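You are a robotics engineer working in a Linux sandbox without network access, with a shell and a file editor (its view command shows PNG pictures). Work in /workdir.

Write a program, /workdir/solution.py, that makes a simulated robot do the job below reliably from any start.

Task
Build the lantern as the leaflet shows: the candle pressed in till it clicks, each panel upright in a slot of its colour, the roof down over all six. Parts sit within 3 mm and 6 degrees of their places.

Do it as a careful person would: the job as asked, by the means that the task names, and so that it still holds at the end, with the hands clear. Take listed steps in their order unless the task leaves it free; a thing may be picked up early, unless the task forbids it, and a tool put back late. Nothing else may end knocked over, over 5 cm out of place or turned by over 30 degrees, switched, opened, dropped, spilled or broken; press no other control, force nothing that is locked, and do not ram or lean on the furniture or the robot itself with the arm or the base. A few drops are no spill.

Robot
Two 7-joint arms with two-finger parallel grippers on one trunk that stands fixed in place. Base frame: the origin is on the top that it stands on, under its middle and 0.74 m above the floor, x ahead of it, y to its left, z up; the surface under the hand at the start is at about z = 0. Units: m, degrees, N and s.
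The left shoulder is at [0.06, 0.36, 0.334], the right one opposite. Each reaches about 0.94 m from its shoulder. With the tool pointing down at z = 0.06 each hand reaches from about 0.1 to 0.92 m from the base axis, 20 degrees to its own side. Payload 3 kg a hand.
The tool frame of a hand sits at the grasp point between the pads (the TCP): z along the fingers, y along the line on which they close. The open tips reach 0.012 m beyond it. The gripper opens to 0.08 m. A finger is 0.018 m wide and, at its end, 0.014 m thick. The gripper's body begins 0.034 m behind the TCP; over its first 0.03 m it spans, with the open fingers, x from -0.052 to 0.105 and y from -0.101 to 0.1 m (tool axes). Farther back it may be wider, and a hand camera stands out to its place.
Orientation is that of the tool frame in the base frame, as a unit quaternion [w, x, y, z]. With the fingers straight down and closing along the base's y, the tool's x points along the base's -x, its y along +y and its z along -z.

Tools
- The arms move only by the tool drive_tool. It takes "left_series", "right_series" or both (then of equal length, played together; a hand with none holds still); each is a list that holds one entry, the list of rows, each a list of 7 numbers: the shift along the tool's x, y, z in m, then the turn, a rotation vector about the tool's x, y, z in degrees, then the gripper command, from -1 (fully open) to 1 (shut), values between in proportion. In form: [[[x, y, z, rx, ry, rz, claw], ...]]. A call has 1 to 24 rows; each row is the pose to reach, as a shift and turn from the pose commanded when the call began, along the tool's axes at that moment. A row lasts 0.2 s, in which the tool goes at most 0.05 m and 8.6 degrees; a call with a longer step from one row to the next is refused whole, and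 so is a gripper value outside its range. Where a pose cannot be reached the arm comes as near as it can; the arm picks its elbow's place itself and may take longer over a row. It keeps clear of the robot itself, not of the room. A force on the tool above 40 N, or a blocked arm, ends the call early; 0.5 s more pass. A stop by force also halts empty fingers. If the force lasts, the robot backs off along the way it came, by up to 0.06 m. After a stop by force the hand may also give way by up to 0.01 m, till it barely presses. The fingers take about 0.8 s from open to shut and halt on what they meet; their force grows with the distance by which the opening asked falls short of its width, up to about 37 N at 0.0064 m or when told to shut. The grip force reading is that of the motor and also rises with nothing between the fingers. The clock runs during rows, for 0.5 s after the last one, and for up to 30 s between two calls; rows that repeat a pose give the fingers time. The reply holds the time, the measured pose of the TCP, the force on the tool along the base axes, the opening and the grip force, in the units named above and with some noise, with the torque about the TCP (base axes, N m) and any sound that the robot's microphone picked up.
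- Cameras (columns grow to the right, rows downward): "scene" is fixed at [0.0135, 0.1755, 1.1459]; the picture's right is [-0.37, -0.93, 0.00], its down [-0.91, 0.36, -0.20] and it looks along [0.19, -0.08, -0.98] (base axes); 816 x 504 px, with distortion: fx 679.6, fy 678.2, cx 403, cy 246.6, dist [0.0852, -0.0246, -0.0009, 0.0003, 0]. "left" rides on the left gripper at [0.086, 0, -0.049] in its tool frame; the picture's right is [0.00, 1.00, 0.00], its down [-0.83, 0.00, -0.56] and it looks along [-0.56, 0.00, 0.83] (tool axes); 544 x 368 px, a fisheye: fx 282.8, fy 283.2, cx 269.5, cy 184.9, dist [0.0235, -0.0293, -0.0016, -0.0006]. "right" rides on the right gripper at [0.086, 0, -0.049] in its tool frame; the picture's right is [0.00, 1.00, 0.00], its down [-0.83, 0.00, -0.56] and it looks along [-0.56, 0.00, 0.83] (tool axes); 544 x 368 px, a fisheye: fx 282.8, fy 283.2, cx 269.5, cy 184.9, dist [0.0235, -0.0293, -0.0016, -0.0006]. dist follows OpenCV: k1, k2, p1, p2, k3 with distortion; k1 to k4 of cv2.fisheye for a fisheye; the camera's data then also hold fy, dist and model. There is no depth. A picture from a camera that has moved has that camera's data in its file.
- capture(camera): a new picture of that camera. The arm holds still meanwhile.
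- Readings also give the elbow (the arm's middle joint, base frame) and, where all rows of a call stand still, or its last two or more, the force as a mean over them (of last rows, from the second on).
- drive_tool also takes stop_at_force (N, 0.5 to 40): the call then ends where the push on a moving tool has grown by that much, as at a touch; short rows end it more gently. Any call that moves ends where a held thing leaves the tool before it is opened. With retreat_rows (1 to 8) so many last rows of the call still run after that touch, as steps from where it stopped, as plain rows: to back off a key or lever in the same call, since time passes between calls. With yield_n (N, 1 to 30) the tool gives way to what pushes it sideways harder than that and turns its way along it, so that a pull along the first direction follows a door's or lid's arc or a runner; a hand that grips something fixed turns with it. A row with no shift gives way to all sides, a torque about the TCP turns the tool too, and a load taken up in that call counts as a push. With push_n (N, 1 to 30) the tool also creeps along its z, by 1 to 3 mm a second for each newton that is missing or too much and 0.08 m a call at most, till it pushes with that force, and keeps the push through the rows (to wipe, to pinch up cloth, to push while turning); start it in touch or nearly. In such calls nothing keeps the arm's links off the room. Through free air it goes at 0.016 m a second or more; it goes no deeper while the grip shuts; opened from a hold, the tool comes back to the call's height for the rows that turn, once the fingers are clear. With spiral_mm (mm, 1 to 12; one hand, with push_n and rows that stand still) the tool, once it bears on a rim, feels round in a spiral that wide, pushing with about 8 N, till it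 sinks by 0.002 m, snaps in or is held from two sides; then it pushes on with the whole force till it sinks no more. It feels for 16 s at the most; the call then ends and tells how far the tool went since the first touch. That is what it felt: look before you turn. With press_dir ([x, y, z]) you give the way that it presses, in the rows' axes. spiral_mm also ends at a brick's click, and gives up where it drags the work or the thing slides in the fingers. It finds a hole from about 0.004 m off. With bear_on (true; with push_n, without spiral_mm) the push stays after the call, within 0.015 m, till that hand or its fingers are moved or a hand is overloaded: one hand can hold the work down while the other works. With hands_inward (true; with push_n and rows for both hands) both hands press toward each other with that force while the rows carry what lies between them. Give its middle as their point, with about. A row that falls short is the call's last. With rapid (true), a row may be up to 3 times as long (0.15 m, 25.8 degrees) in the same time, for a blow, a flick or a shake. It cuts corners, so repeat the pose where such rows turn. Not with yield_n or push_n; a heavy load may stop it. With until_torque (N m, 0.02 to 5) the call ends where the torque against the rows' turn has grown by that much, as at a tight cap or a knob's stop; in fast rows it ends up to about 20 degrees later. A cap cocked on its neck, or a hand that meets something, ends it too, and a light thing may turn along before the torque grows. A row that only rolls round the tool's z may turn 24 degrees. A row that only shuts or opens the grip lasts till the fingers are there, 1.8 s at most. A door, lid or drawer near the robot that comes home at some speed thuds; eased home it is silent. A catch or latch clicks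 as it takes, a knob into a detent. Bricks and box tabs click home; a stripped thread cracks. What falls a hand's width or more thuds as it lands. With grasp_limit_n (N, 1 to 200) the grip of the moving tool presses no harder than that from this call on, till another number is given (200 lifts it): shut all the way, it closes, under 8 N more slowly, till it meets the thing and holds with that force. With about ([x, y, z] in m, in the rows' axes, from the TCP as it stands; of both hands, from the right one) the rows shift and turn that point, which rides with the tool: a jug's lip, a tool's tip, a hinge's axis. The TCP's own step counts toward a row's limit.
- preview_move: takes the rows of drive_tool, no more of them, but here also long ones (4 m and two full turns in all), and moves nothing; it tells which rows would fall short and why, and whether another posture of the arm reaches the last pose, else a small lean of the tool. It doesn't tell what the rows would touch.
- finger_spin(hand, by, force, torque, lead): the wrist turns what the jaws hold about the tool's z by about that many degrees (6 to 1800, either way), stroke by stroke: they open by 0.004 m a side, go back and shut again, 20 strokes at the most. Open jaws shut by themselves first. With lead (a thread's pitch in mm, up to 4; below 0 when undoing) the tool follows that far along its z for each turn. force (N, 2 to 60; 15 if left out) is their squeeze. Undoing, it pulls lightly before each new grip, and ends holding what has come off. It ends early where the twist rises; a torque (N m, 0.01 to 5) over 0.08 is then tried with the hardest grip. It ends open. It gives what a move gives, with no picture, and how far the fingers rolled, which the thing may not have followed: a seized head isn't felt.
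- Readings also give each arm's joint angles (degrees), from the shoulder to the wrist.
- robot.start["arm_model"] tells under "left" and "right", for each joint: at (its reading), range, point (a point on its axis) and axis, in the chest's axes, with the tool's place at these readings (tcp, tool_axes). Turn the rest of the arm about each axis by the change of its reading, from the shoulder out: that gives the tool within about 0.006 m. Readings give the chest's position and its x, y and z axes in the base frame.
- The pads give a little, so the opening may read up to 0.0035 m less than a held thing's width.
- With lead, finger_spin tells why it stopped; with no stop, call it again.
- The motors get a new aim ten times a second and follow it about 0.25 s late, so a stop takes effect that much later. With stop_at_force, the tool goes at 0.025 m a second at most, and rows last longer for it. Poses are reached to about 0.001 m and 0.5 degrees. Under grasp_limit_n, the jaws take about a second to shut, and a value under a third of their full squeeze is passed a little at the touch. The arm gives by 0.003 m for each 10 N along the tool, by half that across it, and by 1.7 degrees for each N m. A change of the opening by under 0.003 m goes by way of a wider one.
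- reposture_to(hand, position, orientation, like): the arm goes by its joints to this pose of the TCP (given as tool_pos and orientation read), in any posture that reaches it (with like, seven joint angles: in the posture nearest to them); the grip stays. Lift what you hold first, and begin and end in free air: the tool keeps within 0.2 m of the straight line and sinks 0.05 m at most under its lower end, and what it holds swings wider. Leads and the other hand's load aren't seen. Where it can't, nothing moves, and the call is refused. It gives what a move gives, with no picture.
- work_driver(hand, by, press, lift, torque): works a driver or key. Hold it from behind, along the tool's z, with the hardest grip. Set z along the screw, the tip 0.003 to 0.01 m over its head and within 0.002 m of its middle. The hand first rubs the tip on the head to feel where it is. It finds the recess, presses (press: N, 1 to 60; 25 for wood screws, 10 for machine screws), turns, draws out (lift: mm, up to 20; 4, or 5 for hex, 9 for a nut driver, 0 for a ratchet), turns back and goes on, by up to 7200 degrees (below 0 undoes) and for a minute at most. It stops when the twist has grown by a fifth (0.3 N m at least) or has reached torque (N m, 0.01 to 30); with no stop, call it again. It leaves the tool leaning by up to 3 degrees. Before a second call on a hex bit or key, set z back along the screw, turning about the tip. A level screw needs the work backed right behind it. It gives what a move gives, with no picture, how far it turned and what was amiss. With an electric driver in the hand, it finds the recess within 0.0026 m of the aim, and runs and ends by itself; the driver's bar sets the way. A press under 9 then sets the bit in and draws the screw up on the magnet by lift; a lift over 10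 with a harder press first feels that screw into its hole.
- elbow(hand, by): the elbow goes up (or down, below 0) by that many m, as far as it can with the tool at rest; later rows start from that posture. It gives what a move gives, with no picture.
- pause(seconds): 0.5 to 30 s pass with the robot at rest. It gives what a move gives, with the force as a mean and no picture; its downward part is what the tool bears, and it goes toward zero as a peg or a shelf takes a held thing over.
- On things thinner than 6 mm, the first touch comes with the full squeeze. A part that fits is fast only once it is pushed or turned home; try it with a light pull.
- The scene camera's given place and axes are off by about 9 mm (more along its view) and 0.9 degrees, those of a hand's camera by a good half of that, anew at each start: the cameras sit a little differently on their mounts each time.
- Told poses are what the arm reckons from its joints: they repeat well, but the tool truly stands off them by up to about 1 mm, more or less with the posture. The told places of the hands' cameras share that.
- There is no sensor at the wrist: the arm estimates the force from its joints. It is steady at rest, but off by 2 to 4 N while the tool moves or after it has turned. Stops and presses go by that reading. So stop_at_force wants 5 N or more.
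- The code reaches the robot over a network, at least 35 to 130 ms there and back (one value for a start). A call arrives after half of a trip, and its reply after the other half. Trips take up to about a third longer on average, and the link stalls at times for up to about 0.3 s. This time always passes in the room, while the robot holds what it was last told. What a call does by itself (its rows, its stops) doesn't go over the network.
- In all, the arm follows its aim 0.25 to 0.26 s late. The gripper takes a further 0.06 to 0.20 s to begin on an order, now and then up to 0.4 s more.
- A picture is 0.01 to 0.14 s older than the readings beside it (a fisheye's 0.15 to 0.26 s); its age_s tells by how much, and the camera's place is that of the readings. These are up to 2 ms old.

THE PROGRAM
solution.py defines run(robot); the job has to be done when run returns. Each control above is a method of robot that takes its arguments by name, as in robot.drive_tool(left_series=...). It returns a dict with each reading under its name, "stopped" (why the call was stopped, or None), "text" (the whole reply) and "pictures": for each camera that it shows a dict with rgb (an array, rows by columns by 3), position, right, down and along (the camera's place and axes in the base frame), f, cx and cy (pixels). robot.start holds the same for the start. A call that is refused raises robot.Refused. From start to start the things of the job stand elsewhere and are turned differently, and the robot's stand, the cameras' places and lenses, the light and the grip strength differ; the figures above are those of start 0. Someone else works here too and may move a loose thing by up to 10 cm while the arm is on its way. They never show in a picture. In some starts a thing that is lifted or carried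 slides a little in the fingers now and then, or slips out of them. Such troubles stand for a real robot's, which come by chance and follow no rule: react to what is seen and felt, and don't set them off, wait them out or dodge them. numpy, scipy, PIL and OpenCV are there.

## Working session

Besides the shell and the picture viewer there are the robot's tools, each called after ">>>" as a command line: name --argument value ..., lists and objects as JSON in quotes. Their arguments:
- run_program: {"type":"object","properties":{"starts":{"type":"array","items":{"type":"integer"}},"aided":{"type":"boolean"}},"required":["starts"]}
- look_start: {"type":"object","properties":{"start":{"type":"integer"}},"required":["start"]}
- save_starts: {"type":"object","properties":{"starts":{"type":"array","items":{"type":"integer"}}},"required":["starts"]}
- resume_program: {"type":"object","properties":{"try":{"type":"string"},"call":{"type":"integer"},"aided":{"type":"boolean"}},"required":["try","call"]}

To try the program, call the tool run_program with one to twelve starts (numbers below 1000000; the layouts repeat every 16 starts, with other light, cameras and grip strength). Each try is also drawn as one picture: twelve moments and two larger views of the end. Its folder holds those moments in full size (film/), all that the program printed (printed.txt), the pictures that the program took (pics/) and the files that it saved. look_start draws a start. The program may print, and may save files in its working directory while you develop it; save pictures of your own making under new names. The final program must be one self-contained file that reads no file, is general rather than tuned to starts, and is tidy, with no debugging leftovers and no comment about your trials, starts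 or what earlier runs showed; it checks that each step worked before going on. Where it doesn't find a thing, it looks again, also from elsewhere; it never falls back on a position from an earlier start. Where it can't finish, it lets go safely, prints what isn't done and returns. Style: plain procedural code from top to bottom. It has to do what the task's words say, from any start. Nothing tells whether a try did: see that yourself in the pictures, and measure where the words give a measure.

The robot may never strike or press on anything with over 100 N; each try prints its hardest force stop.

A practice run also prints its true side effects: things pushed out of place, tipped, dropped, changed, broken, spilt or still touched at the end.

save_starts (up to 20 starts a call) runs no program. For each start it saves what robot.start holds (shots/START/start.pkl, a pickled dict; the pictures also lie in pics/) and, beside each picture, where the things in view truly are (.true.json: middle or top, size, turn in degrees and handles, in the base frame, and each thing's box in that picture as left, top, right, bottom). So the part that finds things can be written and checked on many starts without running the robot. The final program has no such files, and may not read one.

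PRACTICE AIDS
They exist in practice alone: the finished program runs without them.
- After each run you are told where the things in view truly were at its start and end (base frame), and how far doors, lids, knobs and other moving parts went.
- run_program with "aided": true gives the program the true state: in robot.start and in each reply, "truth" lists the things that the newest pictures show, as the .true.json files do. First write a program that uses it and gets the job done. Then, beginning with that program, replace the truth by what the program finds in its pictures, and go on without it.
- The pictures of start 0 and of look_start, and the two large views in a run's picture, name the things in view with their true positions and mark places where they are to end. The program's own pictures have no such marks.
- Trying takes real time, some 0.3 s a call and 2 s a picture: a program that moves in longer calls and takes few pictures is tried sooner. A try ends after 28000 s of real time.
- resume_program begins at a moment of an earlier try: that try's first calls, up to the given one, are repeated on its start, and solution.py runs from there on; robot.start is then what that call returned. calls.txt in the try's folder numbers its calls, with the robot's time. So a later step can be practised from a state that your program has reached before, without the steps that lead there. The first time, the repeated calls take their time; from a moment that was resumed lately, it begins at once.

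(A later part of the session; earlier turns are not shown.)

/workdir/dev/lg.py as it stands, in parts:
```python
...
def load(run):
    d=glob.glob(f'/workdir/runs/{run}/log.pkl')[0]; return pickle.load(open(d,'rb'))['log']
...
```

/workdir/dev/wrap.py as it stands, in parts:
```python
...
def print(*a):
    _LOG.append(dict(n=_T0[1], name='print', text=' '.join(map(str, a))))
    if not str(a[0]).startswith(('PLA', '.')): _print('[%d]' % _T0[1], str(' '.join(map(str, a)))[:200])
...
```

```bash
cd /workdir/dev; python - <<'E'
from lg import *
import re
for d in sorted(glob.glob('/workdir/runs/0[12]*/log.pkl')):
    r=d.split('/')[-2]
    if r<'016': continue
    for e in load(r):
        if e['name']=='print' and e['text'].startswith('.held'):
            x=[float(v) for v in re.findall(r'-?\d+\.?\d*(?:e-?\d+)?',e['text'][5:])]
            if np.linalg.norm(x[:3])>0.0025 or x[3]>1.8: print(r,e['n'],e['text'].split()[1],np.round(np.array(x[:3])*1e3,1),round(x[3],1),round(x[4],2))
E
```

```text
018_start0 88 orange [-3.2  0.4 -3.3] 1.8 0.99
018_start15 54 candle [0.7 1.3 3. ] 0.2 0.91
020_start6 126 candle [0.5 0.3 1.2] 3.6 0.81
020_start6 279 orange [2.1 0.9 1.4] 1.2 1.0
020_start6 286 orange [2.9 0.5 0.2] 1.7 1.0
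020_start7 51 candle [1.6 0.7 1.9] 0.4 0.84
022_start101 187 pink [15.2 -2.3 -3.7] 8.1 1.0
022_start101 194 pink [-7.2  0.3  6.1] 3.8 0.99
022_start101 201 pink [ 9.6  0.3 -4.8] 5.2 0.99
022_start101 208 pink [-8.8 -0.2  3.6] 4.8 0.8
022_start101 215 pink [11.8  0.3 -2.9] 6.4 1.0
022_start101 222 pink [-5.8 -0.   4.1] 3.2 0.9
022_start101 229 pink [10.   0.1 -3. ] 5.6 1.0
022_start102 80 orange [-4.2 -0.8  0. ] 2.4 1.0
022_start102 104 pink [ 2.2  1.1 -4.1] 1.3 1.0
022_start102 149 orange [ 2.5  0.2 -3.5] 1.4 1.0
022_start104 157 orange [ 2.   1.4 -1.1] 1.0 0.98
```

```bash
cd /workdir; wc -l src/*.py; cat src/a_head.py src/b_see.py
```

```text
  160 src/a_head.py
  287 src/b_see.py
  184 src/c_plan.py
  102 src/d_move.py
  185 src/e_find.py
  298 src/f_job.py
  135 src/g_rescue.py
  123 src/h_run.py
 1474 total
"""Builds the lantern: presses the candle in, stands the six panels in their slots and puts the roof on.

Everything is found with the two hand cameras, by laying models of the parts over the pictures.
Poses are 4 x 4 matrices in the base frame; lengths are in m, angles in degrees.
"""
import cv2
import numpy as np
from scipy.optimize import least_squares
from scipy.sparse.csgraph import shortest_path
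from scipy.spatial import ConvexHull
from scipy.spatial.transform import Rotation

HANDS = ('left', 'right')
OTHER = {'left': 'right', 'right': 'left'}
SIDE = {'left': 1, 'right': -1}
COLOURS = ('green', 'pink', 'orange')
ARMS = {}    # per hand: its model, joint angles, commanded pose, opening and load
MOUNT = {}   # per hand: how far its camera sits off the told place
THINGS = []  # what is known to be on the table
HOMES = []   # where the holders stood at first


class Trouble(Exception):
    """A step did not work."""


# ---------------------------------------------------------------- poses

def frame(position=(0, 0, 0), rotation=np.eye(3)):
    pose = np.eye(4)
    pose[:3, :3], pose[:3, 3] = rotation, position
    return pose


def shift(x=0.0, y=0.0, z=0.0):
    return frame((x, y, z))


def turn(axes, degrees):
    return frame(rotation=Rotation.from_euler(axes, degrees, degrees=True).as_matrix())


def nudge(step):
    return frame(step[:3], Rotation.from_rotvec(step[3:]).as_matrix())


def inverse(pose):
    return np.linalg.inv(pose)


def apply(pose, points):
    return np.asarray(points) @ pose[:3, :3].T + pose[:3, 3]


def distance(a, b):
    return np.linalg.norm(a[:3, 3] - b[:3, 3])


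def angle(a, b):
    return np.degrees(Rotation.from_matrix(a[:3, :3].T @ b[:3, :3]).magnitude())


def yaw_of(pose):
    return np.degrees(np.arctan2(pose[1, 0], pose[0, 0]))


def downward(yaw, tilt=0.0):
    """The tool pointing down. At yaw 0 its camera is on the robot's side; at tilt 34 that looks straight down."""
    return turn('z', yaw) @ turn('y', 180 + tilt)


# ---------------------------------------------------------------- shapes

def solid(corners, colour=None, spacing=0.003):
    """A convex body: its faces, and points along its edges with the two faces that meet there."""
    corners = np.array(corners, float)
    hull = ConvexHull(corners)
    normals, edges = hull.equations[:, :3], []
    for face, (simplex, neighbours) in enumerate(zip(hull.simplices, hull.neighbors)):
        for k, neighbour in enumerate(neighbours):
            if neighbour > face and normals[face] @ normals[neighbour] < 0.9999:
                a, b = corners[np.delete(simplex, k)]
                length = np.linalg.norm(b - a)
                for t in np.linspace(0, 1, max(3 if colour in COLOURS else 1, int(length / spacing)) + 2)[1:-1]:
                    edges.append([a + t * (b - a), (b - a) / length, normals[face], normals[neighbour]])
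    return dict(colour=colour, corners=corners, planes=np.unique(hull.equations.round(7), axis=0), edges=np.array(edges))


def ring(radius, z, sides, phase=0.0):
    angles = (np.arange(sides) + phase) * 2 * np.pi / sides
    return [[radius * np.cos(a), radius * np.sin(a), z] for a in angles]


def hexagon(apothem, z):
    return ring(apothem / np.cos(np.pi / 6), z, 6)


def box(low, high, colour=None, spacing=0.003):
    return solid([[x, y, z] for x in (low[0], high[0]) for y in (low[1], high[1]) for z in (low[2], high[2])], colour, spacing)


def post(x, y, radius, top):
    return solid(apply(shift(x, y), ring(radius, -0.1, 16) + ring(radius, top, 16)), spacing=1)


# Each part's frame lies in the middle of its underside. A panel goes by the name of its colour.
RIM_PROFILE = [(0.0658, 0.006), (0.0658, 0.023), (0.0558, 0.023), (0.0542, 0.02), (0.0542, 0.006)]
SHAPES = {
    'base': [solid([hexagon(a, z)[j % 6] for a, z in RIM_PROFILE for j in (k, k + 1)], COLOURS[k % 3]) for k in range(6)]
    + [solid(hexagon(0.0502, 0) + hexagon(0.0502, 0.02) + hexagon(0.0486, 0.023))],
    'candle': [solid(ring(0.018, 0, 32) + ring(0.019, 0.001, 32) + ring(0.019, 0.02, 32), 'white', 0.005),
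               solid(ring(0.003, 0.02, 12) + ring(0.005, 0.026, 12) + ring(0.001, 0.039, 12))],
    'roof': [solid(hexagon(0.069, 0.0105) + hexagon(0.012, 0.039), 'yellow'),
             solid(ring(0.011, 0.036, 24) + ring(0.011, 0.058, 24) + [[0, 0, 0.068]], 'red', 0.004)],
    'holder': [box((-0.125, -0.028, 0), (0.125, 0.028, 0.006), 'wood', 0.006),
               box((-0.125, -0.0122, 0.006), (0.125, 0.0122, 0.023), 'wood', 0.006)],
    'leaflet': [solid([[x, y, z] for y in (-0.21, 0.21) for x, z in ((0, 0), (0.134, 0.265), (0.14, 0.265), (0.19, 0))], 'white', 0.015)],
    **{colour: [box((-0.027, -0.00175, 0), (0.027, 0.00175, 0.115), colour)] for colour in COLOURS}}
FINGER = [solid([[s * x, y, z] for s in (-1, 1) for x, y, z in
                 ((0.01, 0, 0.013), (0.01, 0.015, 0.013), (0.012, 0, -0.012), (0.012, 0.018, -0.008))], spacing=1),
          solid([[s * 0.013, y, z] for s in (-1, 1) for y, z in ((0.003, -0.01), (0.021, -0.001), (0.046, -0.032), (0.003, -0.04))], spacing=1)]
FLOOR = 0.006
SLOTS = [turn('z', 30 + 60 * k) @ shift(0.0522, 0, FLOOR) @ turn('z', 90) for k in range(6)]
MAST = [post(0, 0, 0.055, 0.085), post(0, 0, 0.02, 1.3), box((-0.11, -0.035, 0), (0.09, 0.035, 0.12), spacing=1)]
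TRUNK = [post(0.06, -0.36, 0.104, 0.25), post(0.06, 0.36, 0.104, 0.25), box((-0.2, -0.47, 0), (0.003, 0.47, 0.2), spacing=1)]
FIXTURES = MAST + TRUNK + [box((0.64, -2, -1), (2, 2, 2), spacing=9)]


def add_thing(kind, pose, shape=None):
    shape = shape or SHAPES[kind]
    hull = solid(corners_of(shape), spacing=0.02 if kind in SHAPES else 0.05)
    THINGS.append(dict(kind=kind, pose=pose, shape=shape, hull=hull, seat=None, fallen=False))
    return THINGS[-1]


def things(*kinds):
    return [thing for thing in THINGS if thing['kind'] in kinds]


def all_but(*left_out):
    return [thing for thing in THINGS if not any(thing is other for other in left_out)]


def corners_of(shape):
    return np.vstack([part['corners'] for part in shape])


def middle_of(kind):
    return (corners_of(SHAPES[kind]).min(0) + corners_of(SHAPES[kind]).max(0)) / 2


def gap_to(thing, points):
    """How far outside a thing's hull the nearest of the points lies."""
    planes = thing['hull']['planes'] @ inverse(thing['pose'])
    return (np.asarray(points) @ planes[:, :3].T + planes[:, 3]).max(-1).min()


def gap_between(one, other):
    return min(gap_to(a, apply(b['pose'], b['hull']['edges'][:, 0])) for a, b in ((one, other), (other, one)))


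# ---------------------------------------------------------------- seeing

# Hue, half width of the hue band, least and most saturation.
PAINT = {'pink': (328, 22, 0.38, 1.05), 'green': (135, 35, 0.33, 1.05), 'orange': (26, 11, 0.66, 1.05),
         'yellow': (43, 9, 0.42, 1.05), 'red': (0, 12, 0.5, 1.05), 'wood': (33, 12, 0.22, 0.62)}
# How far a fit may move a part along three axes, and about them in radians.
ON_TABLE = np.array([0.05, 0.05, 1e-5, 1e-5, 1e-5, 1.0])


def balanced(rgb):
    """The picture with its colour cast and exposure taken out, so that the table is a middle grey."""
    image = cv2.GaussianBlur(np.asarray(rgb, np.float32), (0, 0), 0.6)
    pixels = image[::4, ::4].reshape(-1, 3)
    pixels = pixels[(pixels.min(1) > 45) & (pixels.max(1) < 235)]
    gain = np.ones(3, np.float32)
    for spread in (0.3, 0.15, 0.1):
        tinted = pixels * gain
        grey = tinted[np.ptp(tinted, axis=1) < spread * tinted.max(1)]
        if len(grey) > 100:
            gain *= 128 / np.percentile(grey.mean(1), 40) / np.median(grey / grey.mean(1, keepdims=True), axis=0)
            pixels = pixels[np.ptp(tinted, axis=1) < 0.5 * tinted.max(1)]
    return image * gain


def make_view(hand, picture, tool, opening):
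    axes = Rotation.from_matrix(np.array([picture[k] for k in ('right', 'down', 'along')]).T).as_matrix()
    fingers = [(FINGER, tool @ turn('z', side) @ shift(y=opening / 2)) for side in (0, 180)]
    return dict(picture, hand=hand, told=frame(picture['position'], axes), image=balanced(picture['rgb']), fingers=fingers)


def eye(view):
    return view['told'] @ nudge(MOUNT[view['hand']])


def lens(view, points):
    """The pixels of points that are given in the fisheye camera's own axes."""
    k, off_axis = view['dist'], np.hypot(points[..., 0], points[..., 1]) + 1e-9
    theta = np.arctan2(off_axis, points[..., 2])
    square = np.minimum(theta, 1.2) ** 2
    scale = theta * (1 + square * (k[0] + square * (k[1] + square * (k[2] + square * k[3])))) / off_axis
    return points[..., :2] * scale[..., None] * [view['f'], view['fy']] + [view['cx'], view['cy']]


def project(view, points):
    return lens(view, apply(inverse(eye(view)), points))


def sample(image, pixels):
    pixels = np.ascontiguousarray(pixels, np.float32)
    return cv2.remap(image, pixels[..., 0], pixels[..., 1], cv2.INTER_LINEAR)


def in_picture(view, pixels):
    size = np.array(view['image'].shape[1::-1])
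    inside = ((pixels > 3) & (pixels < size - 4)).all(-1)
    return inside & (np.linalg.norm(pixels - [view['cx'], view['cy']], axis=-1) < 1.02 * view['f'])


def ramp(x):
    return np.clip(0.5 + x, 0, 1)


def likeness(rgb, colour):
    """How much, from 0 to 1, each pixel looks like a colour."""
    hsv = cv2.cvtColor(np.asarray(rgb, np.float32).reshape(1, -1, 3), cv2.COLOR_RGB2HSV).reshape(rgb.shape)
    hue, saturation, value = hsv[..., 0], hsv[..., 1], hsv[..., 2]
    if colour == 'white':
        return ramp((0.3 - saturation) / 0.1) * ramp((value - 70) / 20)
    if colour == 'bright':
        return ramp((0.3 - saturation) / 0.1) * ramp((value - 165) / 30)
    middle, width, least, most = PAINT[colour]
    off = np.abs((hue - middle + 180) % 360 - 180)
    return ramp((width - off) / 6) * ramp((saturation - least) / 0.1) * ramp((most - saturation) / 0.1) * ramp((value - 35) / 20)


def hidden(points, origin, bodies):
    """Which points lie behind one of the bodies (shape, pose) as seen from the origin."""
    behind = np.zeros(len(points), bool)
    for shape, pose in bodies:
        local, source = apply(inverse(pose), points), apply(inverse(pose), origin)
        for part in shape:
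            normals, offsets = part['planes'][:, :3], part['planes'][:, 3] + 0.0003
            a, b = local @ normals.T + offsets, source @ normals.T + offsets
            crossing = a / np.where(a == b, 1e-12, a - b)
            enter = np.where(a > 0, np.where(b > 0, 2, crossing), 0).max(1)
            behind |= enter < np.where((a <= 0) & (b > 0), crossing, 1).min(1)
    return behind


def outline(view, shape, pose, others):
    """The visible points on the outlines of a shape's coloured bodies, their pixels, outward normals there and colours."""
    to_camera = inverse(eye(view)) @ pose
    painted = [part for part in shape if part['colour']]
    points, along, left, right = np.vstack([part['edges'] for part in painted]).transpose(1, 0, 2)
    colours = np.concatenate([[part['colour']] * len(part['edges']) for part in painted])
    rays = inverse(to_camera)[:3, 3] - points
    pixels, ahead, aside = (lens(view, apply(to_camera, points + 1e-4 * step)) for step in (0, along, left + right))
    normals = (ahead - pixels)[:, ::-1] * [1, -1]
    normals *= (np.sign(((aside - pixels) * normals).sum(1)) / (np.linalg.norm(normals, axis=1) + 1e-12))[:, None]
    seen = (((rays * left).sum(1) > 0) != ((rays * right).sum(1) > 0)) & in_picture(view, pixels)
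    seen[seen] = ~hidden(apply(pose, points[seen]), eye(view)[:3, 3], [(shape, pose), *others, *view['fingers']])
    return points[seen], pixels[seen], normals[seen], colours[seen]


def find_edges(view, pixels, normals, colours, reach):
    """How many pixels along each normal the picture shows an edge of that colour, and whether it shows one."""
    steps = np.arange(-reach - 2, reach + 2.01, 0.5)
    lines = pixels[:, None] + steps[None, :, None] * normals[:, None]
    rgb = sum(sample(view['image'], lines + k * normals[:, None, ::-1] * [1, -1]) for k in (-1, 0, 1)) / 3
    like = np.zeros(rgb.shape[:2])
    for colour in set(colours):
        like[colours == colour] = likeness(rgb[colours == colour], colour)
    darker_outside = rgb[:, :-8].sum(2) > rgb[:, 8:].sum(2)
    match = like[:, :-8] * np.where((colours == 'white')[:, None], 0.6 + 0.4 * darker_outside, 1.1 - like[:, 8:])
    steps, slope = steps[4:-4], np.linalg.norm(rgb[:, 5:-3] - rgb[:, 3:-5], axis=2)
    peak = np.pad((slope[:, 1:-1] >= slope[:, :-2]) & (slope[:, 1:-1] > slope[:, 2:]), ((0, 0), (1, 1)))
    best = (peak * match * np.minimum(slope, 25) * np.exp(-(steps / reach) ** 2)).argmax(1).clip(1, len(steps) - 2)
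    rows = np.arange(len(best))
    before, top, after = (slope[rows, best + k] for k in (-1, 0, 1))
    found = peak[rows, best] & (match[rows, best] > 0.3) & (top > 6)
    return steps[best] + 0.25 * (before - after) / np.minimum(before - 2 * top + after, -1e-6), found


def fit(views, shape, pose, others=(), freedom=ON_TABLE, pivot=None, reaches=(8, 5, 3, 2, 2), calibrate=None):
    """Moves a shape till its outline lies on the pictures' edges; with calibrate, that hand's camera moves too.

    It moves along the pivot's axes, else its own. Returns its pose and, per view, the share of the outline that met an edge."""
    pivot = pose if pivot is None else pivot
    moved = lambda state: pivot @ nudge(state[:6]) @ inverse(pivot) @ pose
    spread = np.r_[freedom, [0.005] * 3 + [0.01] * 3] if calibrate else freedom
    state = np.r_[np.zeros(6), MOUNT[calibrate]] if calibrate else np.zeros(6)
    others = [(thing['shape'], thing['pose']) for thing in others]

    def misfits(state, matches):
        mounts = {**MOUNT, calibrate: state[6:]}
        return [((lens(view, apply(inverse(view['told'] @ nudge(mounts[view['hand']])) @ moved(state), points)) - pixels)
                 * normals).sum(1) for view, (points, pixels, normals) in zip(views, matches)]

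    for reach in reaches:
        matches, totals = [], []
        for view in views:
            points, pixels, normals, colours = outline(view, shape, moved(state), others)
            offsets, found = find_edges(view, pixels, normals, colours, reach) if len(points) else np.zeros((2, 0), bool)
            matches.append((points[found], (pixels + offsets[:, None] * normals)[found], normals[found]))
            totals.append(max(len(points), 15))
        error = np.concatenate(misfits(state, matches))
        slopes = np.stack([(np.concatenate(misfits(state + 1e-5 * e, matches)) - error) / 1e-5 for e in np.eye(len(state))], 1)
        step = np.zeros(len(state))
        for scale in np.geomspace(reach, max(0.5, reach / 5), 5):
            weighted = slopes.T / (1 + ((error + slopes @ step) / scale) ** 2) ** 2
            step = -np.linalg.solve(weighted @ slopes + np.diag(spread ** -2.0), weighted @ error + state / spread ** 2)
        state = state + step
        if calibrate:
            MOUNT[calibrate] = state[6:]
    return moved(state), np.array([(np.abs(e) < 1.2).sum() for e in misfits(state, matches)]) / totals


# ---------------------------------------------------------------- searching the table

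CELL = 0.002
TABLE = (0.0, 0.72, -0.74, 0.64)


def marks(points, colour, weight):
    return [(*point, colour, weight / len(points)) for point in points]


def grid(xs, ys, zs):
    return [[x, y, z] for x in xs for y in ys for z in zs]


# Points of each part that show a colour, or with a weight below 0 must not show it; then the turns to try.
MARKS = {
    'base': (sum((marks(apply(turn('z', 30 + 60 * k), grid([0.06], (-0.022, 0, 0.022), [0.023])), COLOURS[k % 3], 1 / 6) for k in range(6)), []),
             range(0, 180, 6)),
    'roof': (marks(ring(0.035, 0.028, 6) + ring(0.07, 0.014, 6), 'yellow', 0.75) + marks([[0, 0, 0.058]], 'red', 0.25)
             + marks(ring(0.079, 0.014, 6, 0.5), 'yellow', -0.6), range(0, 60, 6)),
    'candle': (marks(ring(0.013, 0.019, 8), 'bright', 0.75) + marks([[0, 0, 0.028]], 'yellow', 0.25)
               + marks(ring(0.036, 0.008, 10), 'bright', -1), [0]),
    'holder': (marks(grid(np.linspace(-0.115, 0.115, 8), (-0.02, 0.02), [0.008]), 'wood', 1)
               + marks(grid(np.linspace(-0.11, 0.11, 5), (-0.045, 0.045), [0.008]) + grid((-0.14, 0.14), (-0.015, 0.015), [0.008]), 'wood', -1),
               range(0, 180, 3)),
    'leaflet': (marks([[0.506 * z, y, z] for z in (0.008, 0.058, 0.114) for y in np.linspace(-0.204, 0.204, 9)], 'bright', 1)
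                + marks(grid([-0.014], np.linspace(-0.2, 0.2, 9), [0.008]) + grid([0.005], (-0.225, 0.225), [0.008]) * 3, 'bright', -1),
                range(-30, 31, 2)),
    **{colour: (marks(grid((-0.02, -0.007, 0.007, 0.02), [0], [0.114]) + grid((-0.024, 0.024), [0], (0.04, 0.058, 0.08, 0.1)), colour, 1)
                + marks(grid((-0.038, 0.038), [0], (0.08, 0.114)) + grid((-0.015, 0.015), [0], [0.135]), colour, -0.6), range(0, 180, 9))
       for colour in COLOURS}}


def from_above(views, colour, z, area):
    """A map of the area at one height: how much each cell has the colour, as a mean over the views that show it."""
    x, y = np.meshgrid(np.arange(*area[:2], CELL), np.arange(*area[2:], CELL), indexing='ij')
    total, count = np.zeros((2, *x.shape), np.float32)
    for view in views:
        if (z, area) not in view:
            pixels = project(view, np.stack([x, y, np.full_like(x, z)], -1))
            view[z, area] = pixels.astype(np.float32), in_picture(view, pixels) & ~on_fingers(view, pixels)
        pixels, shown = view[z, area]
        total += shown * cv2.dilate(sample(likeness(view['image'], colour), pixels), np.ones((3, 3), np.uint8))
        count += shown
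    return total / np.maximum(count, 1)


def on_fingers(view, pixels):
    mask = np.zeros(view['image'].shape[:2], np.uint8)
    for shape, pose in view['fingers']:
        for part in shape:
            cv2.fillConvexPoly(mask, cv2.convexHull(project(view, apply(pose, part['corners'])).astype(np.int32)), 1)
    return sample(mask, pixels) > 0


def search(views, kind, area, count):
    """The poses in the area at which the views show most of a part's marks, best first, each with its score."""
    points, yaws = MARKS[kind]
    border = round(0.26 / CELL)
    maps = {key: np.pad(from_above(views, *key, area), border) for key in {(colour, z) for _, _, z, colour, _ in points}}
    rows, columns = np.array(next(iter(maps.values())).shape) - 2 * border
    scores = np.zeros((len(yaws), rows, columns), np.float32)
    for score, yaw in zip(scores, yaws):
        cells = np.round(apply(turn('z', yaw), [point[:3] for point in points]) / CELL).astype(int) + border
        for (i, j, _), (_, _, z, colour, weight) in zip(cells, points):
            score += weight * maps[colour, z][i:i + rows, j:j + columns]
        score[:] = cv2.GaussianBlur(score, (0, 0), 1)
    found = []
    for _ in range(count):
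        k, i, j = np.unravel_index(scores.argmax(), scores.shape)
        found.append((shift(area[0] + i * CELL, area[2] + j * CELL) @ turn('z', yaws[k]), scores[k, i, j]))
        scores[:, max(i - 20, 0):i + 21, max(j - 20, 0):j + 21] = -1
    return found



# Marks that tell a panel's pose however it lies: its frame, its lamp and the shoulders of its arch, but not its window nor what is around.
PRINTED = {colour: marks(grid((-0.024, 0.024), [0], np.linspace(0.006, 0.109, 6)) + grid((-0.011, 0.011), [0], (0.007, 0.094, 0.108))
                         + [[0, 0, 0.028]], colour, 1)
           + marks(grid((-0.014, 0.014), [0], (0.021, 0.045, 0.075)) + [[0, 0, 0.086]], colour, -0.6)
           + marks(grid((-0.034, 0.034), [0], (0.015, 0.058, 0.1)) + grid((-0.015, 0.015), [0], (-0.007, 0.122)), colour, -0.6)
           for colour in COLOURS}
WORK_AREA = (0.03, 0.56, -0.62, 0.56)


def without_known(view, colour):
    """A view in which the leaflet, and what is known to have the colour, are blacked out."""
    image = view['image'].copy()
    for thing in THINGS:
        for part in thing['shape']:
            if part['colour'] == colour or thing['kind'] == 'leaflet':
                border = cv2.convexHull(project(view, apply(thing['pose'], part['edges'][:, 0])).astype(np.int32))
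                cv2.polylines(cv2.fillConvexPoly(image, border, 0), [border], True, 0, 3)
    return dict(view, image=image)


def search_near(views, kind, point):
    """The pose near a point, turned any way, at which the views show most of a part's marks, and its score."""
    points, middle = PRINTED.get(kind) or MARKS[kind][0], middle_of(kind)
    places, colours, weights = (np.array([mark[k] for mark in points]) for k in (slice(3), 3, 4))
    likes = [(view, colours == colour, likeness(view['image'], colour)) for view in views for colour in set(colours)]
    random = np.random.default_rng(0)
    turns, centres = Rotation.random(20000, random), random.normal(point, 0.02, (20000, 3))
    for scale in np.geomspace(1, 0.12, 12):
        rotations = turns.as_matrix()
        centres[:, 2] = np.maximum(centres[:, 2], (rotations[:, 2] @ (middle - corners_of(SHAPES[kind])).T).max(1))
        world = (places - middle) @ rotations.transpose(0, 2, 1) + centres[:, None]
        lenient = np.where(weights < 0, 1 - 0.8 * scale, 1) * weights
        scores = sum(sample(cv2.GaussianBlur(like, (0, 0), 0.5 + 2 * scale), project(view, world[:, which])) @ lenient[which]
                     for view, which, like in likes)
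        parents = np.tile(np.argsort(-scores)[:300], 10)
        pose = frame(centres[parents[0]], rotations[parents[0]]) @ frame(-middle)
        flips = Rotation.from_rotvec(np.outer(random.random(3000) < 0.15, [np.pi, 0, 0]))
        turns = Rotation.from_rotvec(random.normal(0, 0.25 * scale, (3000, 3))) * turns[parents] * flips
        centres = random.normal(centres[parents], 0.008 * scale)
    return pose, scores.max() / len(views)


def search_fallen(views, kind):
    """The best pose for a part, and its score, around the places that show most of its colour with nothing known to account for it."""
    colour, heights = MARKS[kind][0][0][3], (0.008, 0.028, 0.058, 0.1, 0.135)
    views = [without_known(view, colour) for view in views]
    maps = np.array([cv2.GaussianBlur(from_above(views, colour, z, WORK_AREA), (0, 0), 10) for z in heights])
    found = []
    for _ in range(3):
        k, i, j = np.unravel_index(maps.argmax(), maps.shape)
        found.append(search_near(views, kind, [WORK_AREA[0] + i * CELL, WORK_AREA[2] + j * CELL, heights[k]]))
        maps[:, max(i - 35, 0):i + 36, max(j - 35, 0):j + 36] = 0
    return max(found, key=lambda option: option[1])
```

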